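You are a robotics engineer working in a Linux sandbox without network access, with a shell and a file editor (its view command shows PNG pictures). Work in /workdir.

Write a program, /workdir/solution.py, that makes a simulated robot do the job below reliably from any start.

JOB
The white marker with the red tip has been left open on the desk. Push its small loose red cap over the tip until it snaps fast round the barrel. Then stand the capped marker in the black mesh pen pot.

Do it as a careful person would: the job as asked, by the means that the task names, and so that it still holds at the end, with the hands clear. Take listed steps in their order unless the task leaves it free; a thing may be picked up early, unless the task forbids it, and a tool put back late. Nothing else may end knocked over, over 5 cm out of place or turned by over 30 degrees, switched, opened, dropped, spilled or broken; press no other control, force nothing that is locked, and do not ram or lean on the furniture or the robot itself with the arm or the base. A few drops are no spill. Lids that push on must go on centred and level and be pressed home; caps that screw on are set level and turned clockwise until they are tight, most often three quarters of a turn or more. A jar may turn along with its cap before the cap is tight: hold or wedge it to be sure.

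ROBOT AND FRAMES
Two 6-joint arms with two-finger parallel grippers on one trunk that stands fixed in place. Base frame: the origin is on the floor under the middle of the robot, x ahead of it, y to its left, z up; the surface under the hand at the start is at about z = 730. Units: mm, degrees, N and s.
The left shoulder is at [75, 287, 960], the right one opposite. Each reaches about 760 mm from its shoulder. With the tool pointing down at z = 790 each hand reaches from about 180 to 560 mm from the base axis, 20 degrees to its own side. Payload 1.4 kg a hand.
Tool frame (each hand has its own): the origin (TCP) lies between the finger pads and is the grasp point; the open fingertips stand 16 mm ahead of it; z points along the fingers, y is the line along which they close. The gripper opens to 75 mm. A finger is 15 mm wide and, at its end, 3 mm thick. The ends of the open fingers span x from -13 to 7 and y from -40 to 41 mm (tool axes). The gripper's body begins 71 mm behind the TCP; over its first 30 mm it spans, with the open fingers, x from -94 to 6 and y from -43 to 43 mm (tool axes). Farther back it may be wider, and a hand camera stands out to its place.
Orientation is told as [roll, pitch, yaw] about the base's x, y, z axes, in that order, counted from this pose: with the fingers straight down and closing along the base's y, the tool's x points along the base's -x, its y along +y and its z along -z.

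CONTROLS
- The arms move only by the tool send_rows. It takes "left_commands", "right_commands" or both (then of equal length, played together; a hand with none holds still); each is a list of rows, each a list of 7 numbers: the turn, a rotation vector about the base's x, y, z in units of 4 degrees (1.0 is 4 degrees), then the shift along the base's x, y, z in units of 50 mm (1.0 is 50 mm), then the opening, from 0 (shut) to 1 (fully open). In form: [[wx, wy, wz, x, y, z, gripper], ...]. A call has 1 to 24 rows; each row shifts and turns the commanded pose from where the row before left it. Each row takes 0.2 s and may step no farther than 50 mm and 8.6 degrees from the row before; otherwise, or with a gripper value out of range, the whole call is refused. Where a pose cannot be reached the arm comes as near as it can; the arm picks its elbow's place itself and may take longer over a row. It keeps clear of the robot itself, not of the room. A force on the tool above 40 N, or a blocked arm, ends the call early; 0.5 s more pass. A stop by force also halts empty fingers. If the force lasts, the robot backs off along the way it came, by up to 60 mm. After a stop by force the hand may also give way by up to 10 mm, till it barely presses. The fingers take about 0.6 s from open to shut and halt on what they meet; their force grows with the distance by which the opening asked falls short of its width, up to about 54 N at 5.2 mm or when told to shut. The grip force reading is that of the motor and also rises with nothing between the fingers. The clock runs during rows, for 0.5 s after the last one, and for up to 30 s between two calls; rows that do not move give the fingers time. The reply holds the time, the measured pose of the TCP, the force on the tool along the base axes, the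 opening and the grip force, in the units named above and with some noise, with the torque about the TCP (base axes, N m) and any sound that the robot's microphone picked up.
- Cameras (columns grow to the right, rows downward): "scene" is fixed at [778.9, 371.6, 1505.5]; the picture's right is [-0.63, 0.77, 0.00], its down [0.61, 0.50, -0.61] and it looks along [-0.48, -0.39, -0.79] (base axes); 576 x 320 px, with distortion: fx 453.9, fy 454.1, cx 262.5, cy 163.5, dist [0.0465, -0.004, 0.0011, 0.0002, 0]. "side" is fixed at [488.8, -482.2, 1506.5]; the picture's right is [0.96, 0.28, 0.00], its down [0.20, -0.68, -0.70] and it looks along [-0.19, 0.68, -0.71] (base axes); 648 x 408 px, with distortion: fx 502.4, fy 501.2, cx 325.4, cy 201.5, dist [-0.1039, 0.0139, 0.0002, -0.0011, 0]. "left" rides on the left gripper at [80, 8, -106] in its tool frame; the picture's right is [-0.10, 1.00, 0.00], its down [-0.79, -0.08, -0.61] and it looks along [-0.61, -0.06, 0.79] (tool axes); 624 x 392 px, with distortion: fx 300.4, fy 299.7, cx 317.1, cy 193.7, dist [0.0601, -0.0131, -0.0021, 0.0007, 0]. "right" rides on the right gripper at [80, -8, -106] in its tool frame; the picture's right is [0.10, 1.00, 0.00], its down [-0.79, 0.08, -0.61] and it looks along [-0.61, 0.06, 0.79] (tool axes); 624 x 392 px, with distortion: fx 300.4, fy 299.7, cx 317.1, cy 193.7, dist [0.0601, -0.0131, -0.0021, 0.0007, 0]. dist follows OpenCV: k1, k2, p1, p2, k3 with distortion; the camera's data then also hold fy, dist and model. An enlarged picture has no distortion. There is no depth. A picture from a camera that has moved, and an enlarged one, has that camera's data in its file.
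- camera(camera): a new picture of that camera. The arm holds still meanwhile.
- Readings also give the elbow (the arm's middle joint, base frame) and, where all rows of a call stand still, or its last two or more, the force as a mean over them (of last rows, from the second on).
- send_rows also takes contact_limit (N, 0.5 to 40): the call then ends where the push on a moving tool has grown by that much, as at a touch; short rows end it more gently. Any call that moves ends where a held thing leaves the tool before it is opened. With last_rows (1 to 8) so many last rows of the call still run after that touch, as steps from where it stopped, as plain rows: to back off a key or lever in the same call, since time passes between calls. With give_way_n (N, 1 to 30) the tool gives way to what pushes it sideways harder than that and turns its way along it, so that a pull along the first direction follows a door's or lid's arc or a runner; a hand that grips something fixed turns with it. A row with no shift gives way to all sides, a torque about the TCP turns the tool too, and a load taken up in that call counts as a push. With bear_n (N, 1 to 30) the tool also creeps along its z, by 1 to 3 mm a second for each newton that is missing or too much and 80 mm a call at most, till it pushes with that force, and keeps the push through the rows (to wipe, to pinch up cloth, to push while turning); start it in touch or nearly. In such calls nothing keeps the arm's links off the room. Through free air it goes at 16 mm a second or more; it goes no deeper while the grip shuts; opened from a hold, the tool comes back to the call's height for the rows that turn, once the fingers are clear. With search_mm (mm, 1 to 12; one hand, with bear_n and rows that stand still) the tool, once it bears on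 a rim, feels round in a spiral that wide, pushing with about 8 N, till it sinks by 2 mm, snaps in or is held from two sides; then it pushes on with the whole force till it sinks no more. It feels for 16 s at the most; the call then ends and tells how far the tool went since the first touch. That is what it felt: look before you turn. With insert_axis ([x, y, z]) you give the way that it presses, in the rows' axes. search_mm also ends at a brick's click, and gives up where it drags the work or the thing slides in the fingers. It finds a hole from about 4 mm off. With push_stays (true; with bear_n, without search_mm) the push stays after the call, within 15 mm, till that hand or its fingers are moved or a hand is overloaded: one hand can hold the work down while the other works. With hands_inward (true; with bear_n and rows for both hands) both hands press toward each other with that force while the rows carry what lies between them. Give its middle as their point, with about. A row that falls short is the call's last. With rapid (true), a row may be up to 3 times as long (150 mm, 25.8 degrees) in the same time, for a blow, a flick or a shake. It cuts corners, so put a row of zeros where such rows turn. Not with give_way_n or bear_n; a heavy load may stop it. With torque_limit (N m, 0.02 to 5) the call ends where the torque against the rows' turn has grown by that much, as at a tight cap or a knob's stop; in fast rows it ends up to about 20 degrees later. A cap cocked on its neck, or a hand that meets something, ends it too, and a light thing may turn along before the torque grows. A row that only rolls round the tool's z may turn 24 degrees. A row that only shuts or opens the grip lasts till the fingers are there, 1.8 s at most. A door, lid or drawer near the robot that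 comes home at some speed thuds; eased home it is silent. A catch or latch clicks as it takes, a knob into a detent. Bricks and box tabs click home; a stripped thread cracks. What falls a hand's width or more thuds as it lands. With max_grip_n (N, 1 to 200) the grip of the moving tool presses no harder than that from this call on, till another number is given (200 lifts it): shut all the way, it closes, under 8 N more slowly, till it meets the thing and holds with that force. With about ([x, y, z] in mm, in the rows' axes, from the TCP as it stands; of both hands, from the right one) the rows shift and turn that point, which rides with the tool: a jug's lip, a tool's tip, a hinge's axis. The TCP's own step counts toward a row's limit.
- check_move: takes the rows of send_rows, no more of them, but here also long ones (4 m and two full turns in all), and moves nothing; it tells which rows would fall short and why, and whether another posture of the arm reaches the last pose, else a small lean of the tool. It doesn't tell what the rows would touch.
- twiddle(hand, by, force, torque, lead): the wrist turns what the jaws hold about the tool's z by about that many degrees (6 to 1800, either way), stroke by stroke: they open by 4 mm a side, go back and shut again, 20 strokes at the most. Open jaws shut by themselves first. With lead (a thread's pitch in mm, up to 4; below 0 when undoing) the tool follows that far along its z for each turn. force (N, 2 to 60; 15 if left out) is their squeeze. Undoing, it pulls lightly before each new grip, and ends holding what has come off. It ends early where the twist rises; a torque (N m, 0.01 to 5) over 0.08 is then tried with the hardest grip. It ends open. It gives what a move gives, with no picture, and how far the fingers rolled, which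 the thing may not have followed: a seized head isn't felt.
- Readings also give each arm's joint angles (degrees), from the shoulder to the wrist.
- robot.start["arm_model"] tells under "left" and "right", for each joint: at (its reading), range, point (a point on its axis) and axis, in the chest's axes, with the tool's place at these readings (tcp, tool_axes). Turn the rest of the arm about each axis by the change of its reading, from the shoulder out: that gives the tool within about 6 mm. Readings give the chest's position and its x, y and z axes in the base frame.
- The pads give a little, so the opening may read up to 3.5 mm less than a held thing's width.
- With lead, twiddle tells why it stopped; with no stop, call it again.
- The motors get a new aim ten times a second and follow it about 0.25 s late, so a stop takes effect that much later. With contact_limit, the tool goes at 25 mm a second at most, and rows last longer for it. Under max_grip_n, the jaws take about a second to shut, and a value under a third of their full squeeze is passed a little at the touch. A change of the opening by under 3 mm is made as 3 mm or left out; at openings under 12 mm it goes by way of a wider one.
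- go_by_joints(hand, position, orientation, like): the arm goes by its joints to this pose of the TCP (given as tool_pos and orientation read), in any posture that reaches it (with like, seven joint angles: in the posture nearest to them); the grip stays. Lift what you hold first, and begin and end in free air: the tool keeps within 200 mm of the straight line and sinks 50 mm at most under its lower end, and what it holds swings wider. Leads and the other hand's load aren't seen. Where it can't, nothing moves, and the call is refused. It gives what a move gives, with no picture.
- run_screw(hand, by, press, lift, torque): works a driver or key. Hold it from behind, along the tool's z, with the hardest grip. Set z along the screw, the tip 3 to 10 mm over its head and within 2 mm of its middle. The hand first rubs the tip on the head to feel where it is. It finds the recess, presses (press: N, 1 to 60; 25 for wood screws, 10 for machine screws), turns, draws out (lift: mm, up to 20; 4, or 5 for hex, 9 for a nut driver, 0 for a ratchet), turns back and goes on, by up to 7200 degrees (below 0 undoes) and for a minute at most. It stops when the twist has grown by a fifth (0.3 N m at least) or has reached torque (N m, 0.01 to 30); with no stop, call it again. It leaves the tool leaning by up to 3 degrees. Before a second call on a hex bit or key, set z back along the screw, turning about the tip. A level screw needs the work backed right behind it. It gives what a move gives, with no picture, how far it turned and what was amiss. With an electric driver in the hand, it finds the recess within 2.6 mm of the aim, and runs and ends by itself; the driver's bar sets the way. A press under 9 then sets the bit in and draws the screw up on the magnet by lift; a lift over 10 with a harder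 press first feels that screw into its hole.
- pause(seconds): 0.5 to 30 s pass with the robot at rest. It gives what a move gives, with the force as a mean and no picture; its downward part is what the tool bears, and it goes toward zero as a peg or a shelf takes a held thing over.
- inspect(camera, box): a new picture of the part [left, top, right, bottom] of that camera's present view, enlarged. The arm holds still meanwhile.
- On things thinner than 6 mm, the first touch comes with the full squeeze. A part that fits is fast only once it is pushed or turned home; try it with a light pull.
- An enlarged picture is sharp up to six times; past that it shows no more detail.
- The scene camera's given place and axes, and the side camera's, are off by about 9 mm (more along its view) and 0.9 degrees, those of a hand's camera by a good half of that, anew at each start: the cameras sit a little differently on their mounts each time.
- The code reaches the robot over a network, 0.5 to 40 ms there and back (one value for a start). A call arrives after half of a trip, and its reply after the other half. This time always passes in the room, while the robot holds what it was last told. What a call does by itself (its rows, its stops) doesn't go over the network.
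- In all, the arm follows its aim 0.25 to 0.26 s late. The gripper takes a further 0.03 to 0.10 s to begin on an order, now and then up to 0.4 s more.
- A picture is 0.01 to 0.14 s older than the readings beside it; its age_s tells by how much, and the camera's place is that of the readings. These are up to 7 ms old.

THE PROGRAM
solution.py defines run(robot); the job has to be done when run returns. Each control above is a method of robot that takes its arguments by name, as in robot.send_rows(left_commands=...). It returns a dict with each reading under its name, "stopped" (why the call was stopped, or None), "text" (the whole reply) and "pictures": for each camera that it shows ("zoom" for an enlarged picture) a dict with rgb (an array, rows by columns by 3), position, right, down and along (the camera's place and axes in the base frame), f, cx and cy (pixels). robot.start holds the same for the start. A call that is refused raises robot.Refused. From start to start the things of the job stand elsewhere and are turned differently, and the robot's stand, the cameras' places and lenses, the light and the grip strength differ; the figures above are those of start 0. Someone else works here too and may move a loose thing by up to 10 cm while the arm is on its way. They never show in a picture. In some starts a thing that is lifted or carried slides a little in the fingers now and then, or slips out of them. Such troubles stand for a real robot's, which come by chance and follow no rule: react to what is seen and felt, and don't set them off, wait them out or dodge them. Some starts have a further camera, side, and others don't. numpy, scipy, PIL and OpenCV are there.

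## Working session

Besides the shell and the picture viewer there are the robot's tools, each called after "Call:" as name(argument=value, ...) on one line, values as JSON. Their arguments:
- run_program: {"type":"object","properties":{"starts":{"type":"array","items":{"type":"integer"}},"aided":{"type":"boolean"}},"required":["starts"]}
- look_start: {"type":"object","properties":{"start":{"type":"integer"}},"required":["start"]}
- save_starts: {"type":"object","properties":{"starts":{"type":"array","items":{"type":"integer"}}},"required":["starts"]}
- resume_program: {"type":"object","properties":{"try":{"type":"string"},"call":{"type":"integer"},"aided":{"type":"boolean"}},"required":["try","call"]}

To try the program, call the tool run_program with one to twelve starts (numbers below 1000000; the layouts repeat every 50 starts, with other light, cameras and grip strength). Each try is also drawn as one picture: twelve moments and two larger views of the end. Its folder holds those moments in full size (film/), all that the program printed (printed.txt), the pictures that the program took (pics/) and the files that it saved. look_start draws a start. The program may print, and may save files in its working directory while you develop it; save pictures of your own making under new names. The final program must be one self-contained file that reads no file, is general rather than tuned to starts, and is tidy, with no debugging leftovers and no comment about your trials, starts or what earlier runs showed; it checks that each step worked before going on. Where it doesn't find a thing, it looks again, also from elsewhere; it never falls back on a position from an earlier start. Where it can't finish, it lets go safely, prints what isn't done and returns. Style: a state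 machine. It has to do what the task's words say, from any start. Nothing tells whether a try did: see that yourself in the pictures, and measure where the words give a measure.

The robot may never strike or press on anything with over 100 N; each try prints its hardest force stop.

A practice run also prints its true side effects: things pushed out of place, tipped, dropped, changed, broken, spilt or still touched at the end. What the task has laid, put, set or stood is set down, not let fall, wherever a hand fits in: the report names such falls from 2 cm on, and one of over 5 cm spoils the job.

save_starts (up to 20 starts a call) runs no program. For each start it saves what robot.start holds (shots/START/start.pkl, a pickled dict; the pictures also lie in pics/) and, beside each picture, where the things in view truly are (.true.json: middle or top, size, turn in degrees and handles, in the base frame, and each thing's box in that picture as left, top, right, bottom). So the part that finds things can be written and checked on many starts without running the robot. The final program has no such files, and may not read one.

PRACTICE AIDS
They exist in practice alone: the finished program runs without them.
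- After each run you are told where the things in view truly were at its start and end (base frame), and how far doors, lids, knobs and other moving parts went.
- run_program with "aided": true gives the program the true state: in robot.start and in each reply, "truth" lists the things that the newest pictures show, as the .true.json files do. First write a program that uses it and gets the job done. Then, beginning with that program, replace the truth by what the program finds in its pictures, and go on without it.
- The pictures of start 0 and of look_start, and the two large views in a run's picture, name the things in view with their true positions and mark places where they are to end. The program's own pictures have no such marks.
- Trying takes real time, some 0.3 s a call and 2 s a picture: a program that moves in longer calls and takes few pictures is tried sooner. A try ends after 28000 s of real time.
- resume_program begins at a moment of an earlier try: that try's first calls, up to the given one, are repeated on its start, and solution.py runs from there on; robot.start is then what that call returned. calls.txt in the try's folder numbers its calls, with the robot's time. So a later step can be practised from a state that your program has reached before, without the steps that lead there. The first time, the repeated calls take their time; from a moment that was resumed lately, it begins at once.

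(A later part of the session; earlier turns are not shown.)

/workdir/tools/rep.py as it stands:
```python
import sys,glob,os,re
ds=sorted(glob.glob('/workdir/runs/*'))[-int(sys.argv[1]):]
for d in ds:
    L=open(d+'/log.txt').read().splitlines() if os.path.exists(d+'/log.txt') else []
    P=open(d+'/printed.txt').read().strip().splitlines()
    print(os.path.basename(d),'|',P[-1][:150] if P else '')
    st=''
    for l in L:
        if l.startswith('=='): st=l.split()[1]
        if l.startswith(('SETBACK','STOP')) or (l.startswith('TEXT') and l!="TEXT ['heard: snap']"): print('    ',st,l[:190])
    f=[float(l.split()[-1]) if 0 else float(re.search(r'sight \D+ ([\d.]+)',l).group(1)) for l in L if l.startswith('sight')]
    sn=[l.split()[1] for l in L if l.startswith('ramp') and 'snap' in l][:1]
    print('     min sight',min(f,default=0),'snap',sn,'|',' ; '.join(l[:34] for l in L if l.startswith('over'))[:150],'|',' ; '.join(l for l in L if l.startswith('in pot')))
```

Call:
run_program(starts=[1,2,3,4,5,6], aided=true)

```text
start 1: the program crashed; ended at 0 s after 0 calls; force stops 0; side effects: none; picture: runs/015_start1/film.png
truly, at the start (base frame, mm): marker middle [316.0, -21.0, 739.0], turned -90.0 degrees; pen pot middle [478.0, 136.0, 779.0], turned 18.0 degrees; ink pad lid middle [310.0, 240.0, 742.0], turned to -0.0 degrees (shut 0.0, open 170.0); ink pad middle [314.0, 240.0, 735.0], turned -90.0 degrees; marker cap middle [400.0, -182.0, 750.0], turned -90.0 degrees; dial middle [500.0, -120.0, 778.0], turned to 0.0 degrees (shut 0.0, open 355.0); kitchen timer middle [500.0, -120.0, 747.0], turned -90.0 degrees; headphones middle [350.0, -420.0, 767.0], turned -70.0 degrees; desk bell middle [290.0, 460.0, 761.0], turned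 -90.0 degrees; pencil middle [530.0, -300.0, 734.0], turned -80.0 degrees
truly, at the end (base frame, mm): marker middle [316.0, -21.0, 739.0], turned -90.0 degrees; pen pot middle [478.0, 136.0, 779.0], turned 18.0 degrees; ink pad lid middle [310.0, 240.0, 742.0], turned to -0.0 degrees (shut 0.0, open 170.0); ink pad middle [314.0, 240.0, 735.0], turned -90.0 degrees; marker cap middle [400.0, -182.0, 750.0], turned -90.0 degrees; dial middle [500.0, -120.0, 778.0], turned to 0.0 degrees (shut 0.0, open 355.0); kitchen timer middle [500.0, -120.0, 747.0], turned -90.0 degrees; headphones middle [350.0, -420.0, 767.0], turned -70.0 degrees; desk bell middle [290.0, 460.0, 761.0], turned -90.0 degrees; pencil middle [530.0, -300.0, 734.0], turned -80.0 degrees
truly, parts that move: ink pad lid turns from 0 (shut) to 170 (open) degrees: -0 at the start, -0 to -0 on the way, -0 at the end; dial turns from 0 (shut) to 355 (open) degrees: 0 at the start, 0 to 0 on the way, 0 at the end
Traceback (most recent call last):
  File "solution.py", line 1417, in run
    Job(robot).run()
    ~~~~~~~~~~~~~~^^
  File "solution.py", line 1092, in run
    note("==", state.__name__, self.rig.reply["t"])  #dbg
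                               ^^^^^^^^^^^^^^
AttributeError: 'Rig' object has no attribute 'reply'

start 2: the program crashed; ended at 0 s after 0 calls; force stops 0; side effects: none; picture: runs/015_start2/film.png
truly, at the start (base frame, mm): marker middle [417.0, 29.0, 739.0], turned -90.0 degrees; pen pot middle [630.0, 76.0, 779.0], turned 121.0 degrees; desk bell middle [390.0, 510.0, 761.0], turned -90.0 degrees; ink pad lid middle [410.0, 290.0, 742.0], turned to -0.0 degrees (shut 0.0, open 170.0); marker cap middle [500.0, -132.0, 750.0], turned -90.0 degrees; ink pad middle [414.0, 290.0, 735.0], turned -90.0 degrees; headphones middle [450.0, -370.0, 767.0], turned -70.0 degrees; dial middle [600.0, -70.0, 778.0], turned to 0.0 degrees (shut 0.0, open 355.0); kitchen timer middle [600.0, -70.0, 747.0], turned -90.0 degrees
truly, at the end (base frame, mm): marker middle [417.0, 29.0, 739.0], turned -90.0 degrees; pen pot middle [630.0, 76.0, 779.0], turned 121.0 degrees; desk bell middle [390.0, 510.0, 761.0], turned -90.0 degrees; ink pad lid middle [410.0, 290.0, 742.0], turned to -0.0 degrees (shut 0.0, open 170.0); marker cap middle [500.0, -132.0, 750.0], turned -90.0 degrees; ink pad middle [414.0, 290.0, 735.0], turned -90.0 degrees; headphones middle [450.0, -370.0, 767.0], turned -70.0 degrees; dial middle [600.0, -70.0, 778.0], turned to 0.0 degrees (shut 0.0, open 355.0); kitchen timer middle [600.0, -70.0, 747.0], turned -90.0 degrees
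truly, parts that move: ink pad lid turns from 0 (shut) to 170 (open) degrees: -0 at the start, -0 to -0 on the way, -0 at the end; dial turns from 0 (shut) to 355 (open) degrees: 0 at the start, 0 to 0 on the way, 0 at the end
Traceback (most recent call last):
  File "solution.py", line 1417, in run
    Job(robot).run()
    ~~~~~~~~~~~~~~^^
  File "solution.py", line 1092, in run
    note("==", state.__name__, self.rig.reply["t"])  #dbg
                               ^^^^^^^^^^^^^^
AttributeError: 'Rig' object has no attribute 'reply'

start 3: the program crashed; ended at 0 s after 0 calls; force stops 0; side effects: none; picture: runs/015_start3/film.png
truly, at the start (base frame, mm): marker middle [416.0, -21.0, 739.0], turned -90.0 degrees; pen pot middle [553.0, 8.0, 779.0], turned 108.0 degrees; marker cap middle [500.0, -182.0, 750.0], turned -90.0 degrees; ink pad lid middle [410.0, 240.0, 742.0], turned to -0.0 degrees (shut 0.0, open 170.0); ink pad middle [414.0, 240.0, 735.0], turned -90.0 degrees; dial middle [600.0, -120.0, 778.0], turned to 0.0 degrees (shut 0.0, open 355.0); headphones middle [450.0, -420.0, 767.0], turned -70.0 degrees; kitchen timer middle [600.0, -120.0, 747.0], turned -90.0 degrees
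truly, at the end (base frame, mm): marker middle [416.0, -21.0, 739.0], turned -90.0 degrees; pen pot middle [553.0, 8.0, 779.0], turned 108.0 degrees; marker cap middle [500.0, -182.0, 750.0], turned -90.0 degrees; ink pad lid middle [410.0, 240.0, 742.0], turned to -0.0 degrees (shut 0.0, open 170.0); ink pad middle [414.0, 240.0, 735.0], turned -90.0 degrees; dial middle [600.0, -120.0, 778.0], turned to 0.0 degrees (shut 0.0, open 355.0); headphones middle [450.0, -420.0, 767.0], turned -70.0 degrees; kitchen timer middle [600.0, -120.0, 747.0], turned -90.0 degrees
truly, parts that move: ink pad lid turns from 0 (shut) to 170 (open) degrees: -0 at the start, -0 to -0 on the way, -0 at the end; dial turns from 0 (shut) to 355 (open) degrees: 0 at the start, 0 to 0 on the way, 0 at the end
Traceback (most recent call last):
  File "solution.py", line 1417, in run
    Job(robot).run()
    ~~~~~~~~~~~~~~^^
  File "solution.py", line 1092, in run
    note("==", state.__name__, self.rig.reply["t"])  #dbg
                               ^^^^^^^^^^^^^^
AttributeError: 'Rig' object has no attribute 'reply'

start 4: the program crashed; ended at 0 s after 0 calls; force stops 0; side effects: none; picture: runs/015_start4/film.png
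truly, at the start (base frame, mm): marker middle [367.0, 29.0, 739.0], turned -90.0 degrees; pen pot middle [621.0, 153.0, 779.0], turned 91.0 degrees; marker cap middle [450.0, -132.0, 750.0], turned -90.0 degrees; ink pad lid middle [360.0, 290.0, 742.0], turned to -0.0 degrees (shut 0.0, open 170.0); ink pad middle [364.0, 290.0, 735.0], turned -90.0 degrees; dial middle [550.0, -70.0, 778.0], turned to 0.0 degrees (shut 0.0, open 355.0); kitchen timer middle [550.0, -70.0, 747.0], turned -90.0 degrees; headphones middle [400.0, -370.0, 767.0], turned -70.0 degrees
truly, at the end (base frame, mm): marker middle [367.0, 29.0, 739.0], turned -90.0 degrees; pen pot middle [621.0, 153.0, 779.0], turned 91.0 degrees; marker cap middle [450.0, -132.0, 750.0], turned -90.0 degrees; ink pad lid middle [360.0, 290.0, 742.0], turned to -0.0 degrees (shut 0.0, open 170.0); ink pad middle [364.0, 290.0, 735.0], turned -90.0 degrees; dial middle [550.0, -70.0, 778.0], turned to 0.0 degrees (shut 0.0, open 355.0); kitchen timer middle [550.0, -70.0, 747.0], turned -90.0 degrees; headphones middle [400.0, -370.0, 767.0], turned -70.0 degrees
truly, parts that move: ink pad lid turns from 0 (shut) to 170 (open) degrees: -0 at the start, -0 to -0 on the way, -0 at the end; dial turns from 0 (shut) to 355 (open) degrees: 0 at the start, 0 to 0 on the way, 0 at the end
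Traceback (most recent call last):
  File "solution.py", line 1417, in run
    Job(robot).run()
    ~~~~~~~~~~~~~~^^
  File "solution.py", line 1092, in run
    note("==", state.__name__, self.rig.reply["t"])  #dbg
                               ^^^^^^^^^^^^^^
AttributeError: 'Rig' object has no attribute 'reply'

start 5: the program crashed; ended at 0 s after 0 calls; force stops 0; side effects: none; picture: runs/015_start5/film.png
truly, at the start (base frame, mm): marker middle [367.0, 29.0, 739.0], turned -90.0 degrees; pen pot middle [499.0, 55.0, 779.0], turned -72.0 degrees; marker cap middle [450.0, -132.0, 750.0], turned -90.0 degrees; headphones middle [400.0, -370.0, 767.0], turned -70.0 degrees; dial middle [550.0, -70.0, 778.0], turned to 0.0 degrees (shut 0.0, open 355.0); ink pad lid middle [360.0, 290.0, 742.0], turned to -0.0 degrees (shut 0.0, open 170.0); ink pad middle [364.0, 290.0, 735.0], turned -90.0 degrees; kitchen timer middle [550.0, -70.0, 747.0], turned -90.0 degrees; pencil middle [580.0, -250.0, 734.0], turned -80.0 degrees; eraser middle [560.0, -330.0, 736.0], turned -65.0 degrees
truly, at the end (base frame, mm): marker middle [367.0, 29.0, 739.0], turned -90.0 degrees; pen pot middle [499.0, 55.0, 779.0], turned -72.0 degrees; marker cap middle [450.0, -132.0, 750.0], turned -90.0 degrees; headphones middle [400.0, -370.0, 767.0], turned -70.0 degrees; dial middle [550.0, -70.0, 778.0], turned to 0.0 degrees (shut 0.0, open 355.0); ink pad lid middle [360.0, 290.0, 742.0], turned to -0.0 degrees (shut 0.0, open 170.0); ink pad middle [364.0, 290.0, 735.0], turned -90.0 degrees; kitchen timer middle [550.0, -70.0, 747.0], turned -90.0 degrees; pencil middle [580.0, -250.0, 734.0], turned -80.0 degrees; eraser middle [560.0, -330.0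, 736.0], turned -65.0 degrees
truly, parts that move: dial turns from 0 (shut) to 355 (open) degrees: 0 at the start, 0 to 0 on the way, 0 at the end; ink pad lid turns from 0 (shut) to 170 (open) degrees: -0 at the start, -0 to -0 on the way, -0 at the end
Traceback (most recent call last):
  File "solution.py", line 1417, in run
    Job(robot).run()
    ~~~~~~~~~~~~~~^^
  File "solution.py", line 1092, in run
    note("==", state.__name__, self.rig.reply["t"])  #dbg
                               ^^^^^^^^^^^^^^
AttributeError: 'Rig' object has no attribute 'reply'

start 6: the program crashed; ended at 0 s after 0 calls; force stops 0; side effects: none; picture: runs/015_start6/film.png
truly, at the start (base frame, mm): marker middle [366.0, -21.0, 739.0], turned -90.0 degrees; pen pot middle [626.0, 30.0, 779.0], turned 176.0 degrees; marker cap middle [450.0, -182.0, 750.0], turned -90.0 degrees; ink pad lid middle [360.0, 240.0, 742.0], turned to -0.0 degrees (shut 0.0, open 170.0); dial middle [550.0, -120.0, 778.0], turned to 0.0 degrees (shut 0.0, open 355.0); ink pad middle [364.0, 240.0, 735.0], turned -90.0 degrees; kitchen timer middle [550.0, -120.0, 747.0], turned -90.0 degrees; headphones middle [400.0, -420.0, 767.0], turned -70.0 degrees; pencil middle [580.0, -300.0, 734.0], turned -80.0 degrees; eraser middle [560.0, -380.0, 736.0], turned -65.0 degrees
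truly, at the end (base frame, mm): marker middle [366.0, -21.0, 739.0], turned -90.0 degrees; pen pot middle [626.0, 30.0, 779.0], turned 176.0 degrees; marker cap middle [450.0, -182.0, 750.0], turned -90.0 degrees; ink pad lid middle [360.0, 240.0, 742.0], turned to -0.0 degrees (shut 0.0, open 170.0); dial middle [550.0, -120.0, 778.0], turned to 0.0 degrees (shut 0.0, open 355.0); ink pad middle [364.0, 240.0, 735.0], turned -90.0 degrees; kitchen timer middle [550.0, -120.0, 747.0], turned -90.0 degrees; headphones middle [400.0, -420.0, 767.0], turned -70.0 degrees; pencil middle [580.0, -300.0, 734.0], turned -80.0 degrees; eraser middle [560.0, -380.0, 736.0], turned -65.0 degrees
truly, parts that move: ink pad lid turns from 0 (shut) to 170 (open) degrees: -0 at the start, -0 to -0 on the way, -0 at the end; dial turns from 0 (shut) to 355 (open) degrees: 0 at the start, 0 to 0 on the way, 0 at the end
Traceback (most recent call last):
  File "solution.py", line 1417, in run
    Job(robot).run()
    ~~~~~~~~~~~~~~^^
  File "solution.py", line 1092, in run
    note("==", state.__name__, self.rig.reply["t"])  #dbg
                               ^^^^^^^^^^^^^^
AttributeError: 'Rig' object has no attribute 'reply'
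```

```bash
cd /workdir && python3 tools/rep.py 6
```

```text
015_start1 | AttributeError: 'Rig' object has no attribute 'reply'
     min sight 0 snap [] |  | 
015_start2 | AttributeError: 'Rig' object has no attribute 'reply'
     min sight 0 snap [] |  | 
015_start3 | AttributeError: 'Rig' object has no attribute 'reply'
     min sight 0 snap [] |  | 
015_start4 | AttributeError: 'Rig' object has no attribute 'reply'
     min sight 0 snap [] |  | 
015_start5 | AttributeError: 'Rig' object has no attribute 'reply'
     min sight 0 snap [] |  | 
015_start6 | AttributeError: 'Rig' object has no attribute 'reply'
     min sight 0 snap [] |  | 
```

```bash
cd /workdir && cat build.py && cat src/a_geo.py && cat src/c_arm.py
```

```text
import sys,glob,re
final='final' in sys.argv
out=''
for f in sorted(glob.glob('/workdir/src/*.py')): out+=open(f).read().rstrip('\n')+'\n\n\n'
if final:
    out=''.join(l for l in out.splitlines(True) if not l.rstrip().endswith('#dbg'))
    out=re.sub(r'\n{4,}','\n\n\n',out)
out=out.rstrip('\n')+'\n'
compile(out,'solution.py','exec')
open('/workdir/solution.py','w').write(out); print(len(out.splitlines()),'lines')
"""Cap the open marker and stand it in the mesh pen pot.

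The right hand takes the cap and the left hand the marker.  Both hand cameras
guide the cap onto the tip.  The left hand then lays the capped marker down,
takes it again by the cap and, watched by the right hand's camera, stands it in
the pot.  The arms' readings are only roughly true, so every fine move is made
from a fresh picture, relative to the fingers or to the other part.

Units are mm, degrees and N.  A pose is a 4 x 4 matrix in the base frame.
"""
import itertools
import math
from dataclasses import dataclass

import cv2
import numpy as np
from scipy.ndimage import map_coordinates
from scipy.spatial.transform import Rotation
import pickle, time  #dbg

X_AXIS, Y_AXIS, UP = np.eye(3)
DESK = 730.0                      # height of the desk top
CLEAR = DESK + 116.0              # hands and loads cross the desk above this
WORK_AREA = ((150.0, 900.0), (-500.0, 560.0))


# ---------------------------------------------------------------- geometry

def unit(v):
    return np.asarray(v, float) / np.linalg.norm(v)


def turn(vector):
    """The rotation matrix of a rotation vector in degrees."""
    return cv2.Rodrigues(np.radians(np.asarray(vector, float)))[0]


def turn_of(matrix):
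    return Rotation.from_matrix(matrix).as_rotvec(degrees=True)


def angle_about(axis, a, b):
    """The turn about the axis that brings a over b."""
    return math.degrees(math.atan2(np.linalg.det([axis, a, b]), a @ b - (a @ axis) * (b @ axis)))


def angle_between(a, b):
    return math.degrees(math.acos(np.clip(unit(a) @ unit(b), -1, 1)))


def across(v, axis):
    """The part of v that is square to the axis."""
    return v - axis * (v @ axis)


def heading(azimuth, elevation=0.0):
    a, e = math.radians(azimuth), math.radians(elevation)
    return np.array([math.cos(a) * math.cos(e), math.sin(a) * math.cos(e), math.sin(e)])


def frame(z, y):
    """Axes with the given z, and with y as near as possible to the given one."""
    z = unit(z)
    y = unit(across(np.asarray(y, float), z))
    return np.column_stack([np.cross(y, z), y, z])


def pose(position, axes):
    result = np.eye(4)
    result[:3, :3], result[:3, 3] = axes, position
    return result


def place(by, points):
    return np.asarray(points, float) @ by[:3, :3].T + by[:3, 3]


def inverse(t):
    return pose(-t[:3, :3].T @ t[:3, 3], t[:3, :3].T)


def shifted(t, shift):
    return pose(t[:3, 3] + shift, t[:3, :3])


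def swing(pivot, rotation, shift=0.0):
    """The motion that turns about a pivot and then shifts."""
    return pose(pivot - rotation @ pivot + shift, rotation)


def distance(a, b):
    return float(np.linalg.norm(a[:3, 3] - b[:3, 3]))


def twist(a, b):
    return float(np.linalg.norm(turn_of(a[:3, :3] @ b[:3, :3].T)))


# ------------------------------------------------------------------ shapes

RED, WHITE, BLACK = "red", "white", "black"


def rings(*profile):
    """Points on a solid of revolution about z, from (z, radius) pairs."""
    a = np.linspace(0, 2 * np.pi, 48, endpoint=False)
    return np.vstack([np.column_stack([r * np.cos(a), r * np.sin(a), z + 0 * a]) for z, r in profile])


@dataclass(frozen=True, eq=False)
class Shape:
    """A thing as convex parts (points, colour), and the middle of its striking colour."""
    name: str
    parts: tuple
    middle: tuple

    def points(self, colour=None):
        return np.vstack([p for p, c in self.parts if colour in (None, c)])


# The marker's origin is its shoulder and the cap's is its mouth, with z towards
# the tip and the closed end, so the two frames coincide when the cap is home.
RADIUS, BARREL_LENGTH, TIP_LENGTH, CAP_LENGTH = 9.05, 94.3, 32.7, 40.0
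BARREL = (rings((0, RADIUS), (-BARREL_LENGTH, RADIUS)), WHITE)
NECK = (rings((0, 6.15), (14, 6.15), (22.8, 2.9)), RED)
NIB = (rings((22.8, 2.1), (28, 2.1), (TIP_LENGTH, 0.9)), RED)
SLEEVE = (rings((0, 9.1), (CAP_LENGTH - 0.3, 9.1), (CAP_LENGTH, 8.8)), RED)
CLIP = (np.array(list(itertools.product((8, 12.1), (-2, 2), (9, 37.8)))), RED)
MARKER = Shape("marker", (NECK, NIB, BARREL), (0, 0, 12))
CAP = Shape("cap", (SLEEVE, CLIP), (0, 0, 20))
CAPPED = Shape("capped marker", (SLEEVE, CLIP, BARREL), (0, 0, 20))

# The pot's origin is the middle of its foot.
POT_RADIUS, POT_HEIGHT, POT_FLOOR = 40.0, 98.0, 4.0
POT = Shape("pen pot", ((rings((0, POT_RADIUS - 1), (POT_HEIGHT, POT_RADIUS)), BLACK),), (0, 0, 49))

# A finger's outline as its hand's camera sees it: tool x, distance out from the pad, tool z.
FINGER = np.array([[7.5, 24.1, -54.2], [6.3, 7.65, -11.7], [5.7, 3.1, 16.6],
                   [4.8, 0.5, 16.6], [-7.7, 0.1, 14.1], [-41.3, 1.55, -26.4]])

# Balls (tool x, y, z, radius) that cover a hand behind its fingertips, camera included.
HAND_BALLS = np.array([[-8, 0, -18, 20], [-22, 0, -48, 34], [-18, 26, -85, 27], [-18, -26, -85, 27],
                       [-70, 26, -85, 27], [-70, -26, -85, 27], [-44, 0, -125, 38], [-44, 0, -175, 48],
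                       [20, 0, -130, 14], [50, 0, -125, 14], [88, 0, -116, 26]], float)
LINK_RADIUS = 45.0


def finger_outline(gap, side):
    return np.column_stack([FINGER[:, 0], side * (gap / 2 + FINGER[:, 1]), FINGER[:, 2]])


@dataclass
class Body:
    """A shape at a pose, with how far (mm, degrees) that pose may be off."""
    shape: Shape
    pose: np.ndarray
    slack: tuple = (15.0, 4.0)
    fit: float = 0.0              # share of its coloured outline that lay on edges
    barrel_fit: float = 0.0       # the same for the white barrel

    @property
    def axis(self):
        return self.pose[:3, 2]

    @property
    def middle(self):
        return place(self.pose, self.shape.middle)

    @property
    def centre(self):
        along = self.shape.points()[:, 2]
        return self.at((along.min() + along.max()) / 2)

    @property
    def standing(self):
        return abs(self.axis[2]) > 0.7

    def at(self, z):
        return place(self.pose, (0, 0, z))

    def moved(self, motion, slack=None):
        return Body(self.shape, motion @ self.pose, slack or self.slack)


# -------------------------------------------------------------------- arms

class Setback(Exception):
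    """A step did not work; the job goes on from what is then seen and held."""


class Missing(Setback):
    """A thing cannot be found or reached."""


class Arm:
    """One arm: its kinematics, its latest readings and what it holds."""
    JOINTS = [0, 1, 3, 4, 5, 6]   # the readings have an idle third entry
    STIFFNESS = np.array([78.0, 78.0, 75.0, 9.5, 10.5, 10.0])  # N m per radian

    def __init__(self, name, start):
        self.name = name
        model = start["arm_model"][name]
        chest = pose(start["chest position"], np.transpose(start["chest axes"]))
        self.rest = np.array(model["at"], float)[self.JOINTS]
        self.limits = np.array(model["range"], float)[self.JOINTS]
        self.points = place(chest, np.array(model["point"])[self.JOINTS])
        self.axes = np.array([unit(chest[:3, :3] @ model["axis"][j]) for j in self.JOINTS])
        self.rest_pose = chest @ pose(model["tcp"], Rotation.from_matrix(np.transpose(model["tool_axes"])).as_matrix())
        roll_point, roll_axis = self.points[5], self.axes[5]
        self.wrist = roll_point + roll_axis * ((self.points[4] - roll_point) @ roll_axis)
        self.outward = unit(self.points[4] - self.wrist)
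        self.side = math.copysign(1, self.points[0][1])
        self.read(start)
        self.opening = min(1.0, self.gap / 75)
        self.nominal_camera = inverse(self.pose) @ camera_pose(start["pictures"][name])
        self.camera = self.nominal_camera
        self.calibrated = False
        self.load = None          # the held body, in the tool frame
        self.source = None        # where it was taken: its centre and axis, and the fingers' closing line

    def read(self, reply):
        upright = Rotation.from_euler("xyz", reply[self.name + "_orientation"], degrees=True).as_matrix()
        self.pose = pose(reply[self.name + "_tool_pos"], upright @ np.diag([-1.0, 1.0, -1.0]))
        self.joints = np.array(reply[self.name + "_joint angles"], float)[self.JOINTS]
        self.gap = reply[self.name + "_finger_gap"]
        self.force = np.array(reply.get(self.name + "_mean force", reply[self.name + "_wrist_force"]), float)

    def held(self, slack=(2.0, 1.5)):
        """The held body in the base frame."""
        return self.load.moved(self.pose, slack)

    def motion(self, joints):
        """How the link behind the first so many joints has moved from the rest posture."""
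        motion = np.eye(4)
        for point, axis, angle, rest in zip(self.points, self.axes, joints, self.rest):
            motion = motion @ swing(point, turn(axis * (angle - rest)))
        return motion

    def forward(self, joints):
        return self.motion(joints) @ self.rest_pose

    def solve(self, goal):
        """The joint angles for a tool pose, limits aside, or None beyond the arm's length."""
        base, shoulder, elbow, bend = self.points[:4]
        pitch_axis, yaw_axis, roll_axis = self.axes[1], self.axes[4], self.axes[5]
        motion = goal @ inverse(self.rest_pose)
        first = angle_about(self.axes[0], self.wrist - base, place(motion, self.wrist) - base)
        motion = swing(base, turn(-first * self.axes[0])) @ motion
        pointing = motion[:3, :3] @ roll_axis
        pitch = angle_about(pitch_axis, roll_axis, pointing)
        pitched = turn(pitch * pitch_axis)
        yaw = angle_about(yaw_axis, roll_axis, pitched.T @ pointing)
        rolled = (pitched @ turn(yaw * yaw_axis)).T @ motion[:3, :3]
        roll = angle_about(roll_axis, yaw_axis, rolled @ yaw_axis)
        span = place(motion, self.wrist) - pitched @ (self.wrist - bend) - shoulder
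        upper, lower = elbow - shoulder, bend - elbow
        cosine = (span @ span - upper @ upper - lower @ lower) / (2 * np.linalg.norm(upper) * np.linalg.norm(lower))
        if abs(cosine) > 1:
            return None
        bent = angle_about(pitch_axis, upper, lower)
        third = math.copysign(math.degrees(math.acos(cosine)), bent) - bent
        second = angle_about(pitch_axis, upper + turn(third * pitch_axis) @ lower, span)
        joints = self.rest + [first, second, third, pitch - second - third, yaw, roll]
        middle = self.limits.mean(1)
        return (joints - middle + 180) % 360 - 180 + middle

    def ease(self, goal):
        """Degrees left to the nearest joint limit or to the stretched elbow; negative out of reach."""
        joints = self.solve(goal)
        if joints is None:
            return -90.0
        return float(min((joints - self.limits[:, 0]).min(), (self.limits[:, 1] - joints).min(), joints[2] - 20))

    def pressing(self, tool, point, force):
        """The command under which the soft joints keep the tool where it is, with a force at a point."""
        joints = self.solve(tool)
        torques = []
        for k in range(6):
            link = self.motion(joints[:k])
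            torques.append(link[:3, :3] @ self.axes[k] @ np.cross(point - place(link, self.points[k]), force) / 1000)
        return self.forward(joints + np.degrees(torques / self.STIFFNESS))

    def bearing(self, point):
        """The azimuth of a point from the arm's base."""
        return angle_about(UP, X_AXIS, point - self.points[0])

    def reaching(self, point, tilt=0.0):
        """The tool at a point with a plain wrist, its fingers leaning outwards by tilt."""
        bearing = self.bearing(point)
        return pose(point, frame(heading(bearing, tilt - 90), heading(bearing + 90)))

    def path(self, start, goal, pace):
        """Poses along the straight line, easing in and out; wide turns go the joints' way round."""
        ends = [self.solve(start), self.solve(goal)]
        by_joints = twist(start, goal) > 25 and all(end is not None for end in ends)
        rotation = turn_of(goal[:3, :3] @ start[:3, :3].T)

        def at(share):
            axes = (self.forward(ends[0] + (ends[1] - ends[0]) * share)[:3, :3] if by_joints
                    else turn(rotation * share) @ start[:3, :3])
            return pose(start[:3, 3] + (goal[:3, 3] - start[:3, 3]) * share, axes)

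        fastest = 8 * max(twist(at(k / 8), at((k + 1) / 8)) for k in range(8))
        count = math.ceil(1.5 * max(distance(start, goal) / pace, fastest / 7.0, 0.1))
        return [at(t * t * (3 - 2 * t)) for t in np.arange(1, count + 1) / count]

    def balls(self, tool):
        """Balls (x, y, z, radius) that cover the hand, the wrist and the forearm at a tool pose."""
        balls = [np.column_stack([place(tool, HAND_BALLS[:, :3]), HAND_BALLS[:, 3]])]
        joints = self.solve(tool)
        if joints is not None:
            elbow, bend = self.points[2:4]
            forearm = place(self.motion(joints[:3]), np.linspace(elbow, bend, 6))
            motor = place(self.motion(joints[:4]), [self.wrist + self.outward * d for d in (35, 70)])
            balls.append(np.column_stack([np.vstack([forearm, motor]), np.full(8, LINK_RADIUS)]))
        return np.vstack(balls)

    def lowest(self, tool):
        """The height of the lowest point of the hand and its load at a tool pose."""
        heights = [*(place(tool, HAND_BALLS[:, :3])[:, 2] - HAND_BALLS[:, 3]), place(tool, (0, 0, 17))[2]]
        if self.load:
            heights.append(place(tool @ self.load.pose, self.load.shape.points())[:, 2].min())
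        return min(heights)


def room_between(a, b):
    """The free distance between the balls of two arms, fingertips aside."""
    free = np.linalg.norm(a[:, None, :3] - b[:, :3], axis=2) - a[:, 3:] - b[:, 3]
    free[0, 0] = np.inf
    return float(free.min())


def room_to_pot(tool, pot):
    """The free distance between a hand and the pot."""
    if pot is None:
        return 100.0
    balls = place(tool, HAND_BALLS[:, :3])
    beside = np.linalg.norm(balls[:, :2] - pot[:2], axis=1) - POT_RADIUS
    above = balls[:, 2] - DESK - POT_HEIGHT
    return float((np.hypot(beside.clip(0), above.clip(0)) - HAND_BALLS[:, 3]).min())


def room_to_trunk(tool):
    """The free distance between a hand and the beam that carries the arms."""
    balls = place(tool, HAND_BALLS[:, :3])
    return float((np.hypot((balls[:, 0] - 75).clip(0), (balls[:, 2] - 925).clip(0)) - HAND_BALLS[:, 3]).min())


class Rig:
    """Moves and pictures of the robot."""

    def __init__(self, robot):
        self.robot = robot
        self.left, self.right = Arm("left", robot.start), Arm("right", robot.start)
        self.arms = {"left": self.left, "right": self.right}
        self.lenses = robot.start["pictures"]
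        self.fixed = [name for name in self.lenses if name not in self.arms]
        self.sounds = ""

    def other(self, arm):
        return self.right if arm is self.left else self.left

    def take_in(self, reply):
        self.sounds += str(reply.get("heard", ""))
        lost = []
        for arm in self.arms.values():
            arm.read(reply)
            if arm.load and arm.gap < 12:
                lost.append(arm.load.shape.name)
                arm.load = None
        if reply["stopped"]: note("STOP", reply["stopped"])  #dbg
        extra = [t for t in reply["text"].split("\n") if not t.startswith(("left", "right", "chest", "t:", "stopped"))]  #dbg
        extra += [t for t in reply["text"].split("\n") if "out of reach" in t]  #dbg
        self.reply = reply  #dbg
        if extra: note("TEXT", extra)  #dbg
        if lost:
            raise Setback(f"the {lost[0]} slipped out of the fingers")
        if reply["stopped"]:
            raise Setback(reply["stopped"])

    def play(self, paths):
        """Step each arm's command through its list of poses, the first being where it starts from."""
        rows = {arm.name + "_commands": [[*(turn_of(b[:3, :3] @ a[:3, :3].T) / 4).tolist(),
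                                          *((b - a)[:3, 3] / 50).tolist(), arm.opening]
                                         for a, b in zip(poses, poses[1:])] for arm, poses in paths.items()}
        for first in range(0, max(map(len, rows.values())), 24):
            self.take_in(self.robot.send_rows(**{key: part[first:first + 24] for key, part in rows.items()}))

    def follow(self, arm, poses):
        self.play({arm: [arm.pose, *poses]})
        if distance(arm.pose, poses[-1]) > 25:
            raise Setback(f"the {arm.name} arm fell short of its aim")

    def move(self, arm, goal, pace=18.0, within=None):
        """Go straight to a pose; with within, go on correcting until the reading is that near."""
        self.follow(arm, arm.path(arm.pose, goal, pace))
        for _ in range(4 if within else 0):
            miss = distance(arm.pose, goal)
            if miss < within and twist(arm.pose, goal) < max(within, 0.8):
                break
            self.follow(arm, arm.path(arm.pose, goal, pace))
            if distance(arm.pose, goal) > max(7.0, 0.8 * miss):
                raise Setback(f"something holds the {arm.name} hand up")

    def rise(self, arm):
        """Lift the hand straight up until all of it is above the things on the desk."""
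        lift = CLEAR - arm.lowest(arm.pose)
        if lift > 6:
            self.move(arm, shifted(arm.pose, UP * lift), within=7.0)

    def make_way(self, arm, poses):
        """Move a hand aside until it is clear of the other hand's poses."""
        swept = np.vstack([self.other(arm).balls(p) for p in poses])
        if room_between(arm.balls(arm.pose), swept) > 25:
            return
        aside = shifted(arm.pose, UP * max(0.0, CLEAR - arm.lowest(arm.pose)))
        while room_between(arm.balls(aside), swept) < 45:
            aside = shifted(aside, Y_AXIS * arm.side * 15)
        if arm.ease(aside) < 5:
            aside = arm.reaching(np.array([380.0, 300.0 * arm.side, 900.0]))
        self.rise(arm)
        self.follow(arm, self.route(arm, aside))

    def route(self, arm, goal):
        """Poses that lead over the things on the desk to a place above the goal."""
        def lifted(tool):
            return shifted(tool, UP * max(0.0, CLEAR - arm.lowest(tool)))
        return [lifted(p) for p in arm.path(lifted(arm.pose), lifted(goal), pace=28.0)]

    def travel(self, arm, goal, then=(), within=None):
        """Go to a pose over the things on the desk, with the other hand clear of it and of later poses."""
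        route = self.route(arm, goal)
        self.make_way(self.other(arm), [*route, goal, *then])
        self.rise(arm)
        self.follow(arm, self.route(arm, goal))
        if within or distance(route[-1], goal) > 1:
            self.move(arm, goal, within=within)

    def grip(self, arm, gap):
        arm.opening = gap / 75
        self.play({arm: [arm.pose, arm.pose]})

    def view(self, name, picture):
        arm = self.arms.get(name)
        if arm is None:
            return View(picture, camera_pose(picture))
        view = View(picture, arm.pose @ arm.camera)
        view.mask_fingers(arm.pose, arm.gap)
        return view

    def look(self, name):
        return self.view(name, self.robot.camera(camera=name)["pictures"][name])

    def look_closely(self, name, points, margin):
        """An enlarged view of some points with a margin (mm) round them; None when they are out of sight."""
        lens, arm = self.lenses[name], self.arms.get(name)
        local = place(inverse(arm.pose @ arm.camera if arm else camera_pose(lens)), np.atleast_2d(points))
        if local[:, 2].min() < 30:
            return None
        size = np.array(lens["rgb"].shape[1::-1], float)
        pixels = local[:, :2] / local[:, 2:] * lens["f"] + (lens["cx"], lens["cy"])
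        margin *= lens["f"] / local[:, 2].mean()
        low, high = np.maximum(pixels.min(0) - margin, 0), np.minimum(pixels.max(0) + margin, size)
        if (high - low).min() < 8:
            return None
        half = size / 2 * np.clip(((high - low) / size).max(), 1 / 6, 1)
        centre = np.clip((low + high) / 2, half, size - half)
        box = np.rint([*(centre - half), *(centre + half)]).astype(int).tolist()
        return self.view(name, self.robot.inspect(camera=name, box=box)["pictures"]["zoom"])

    def calibrate(self, arm, picture):
        """Find where the hand's camera truly sits, from a picture of its open fingers."""
        camera, fit = camera_in_hand(View(picture, arm.nominal_camera), arm.gap)
        note("calib", arm.name, (camera[:3, 3] - arm.nominal_camera[:3, 3]).round(1), round(fit, 2))  #dbg
        if fit > 0.6:
            arm.camera, arm.calibrated = camera, True
```

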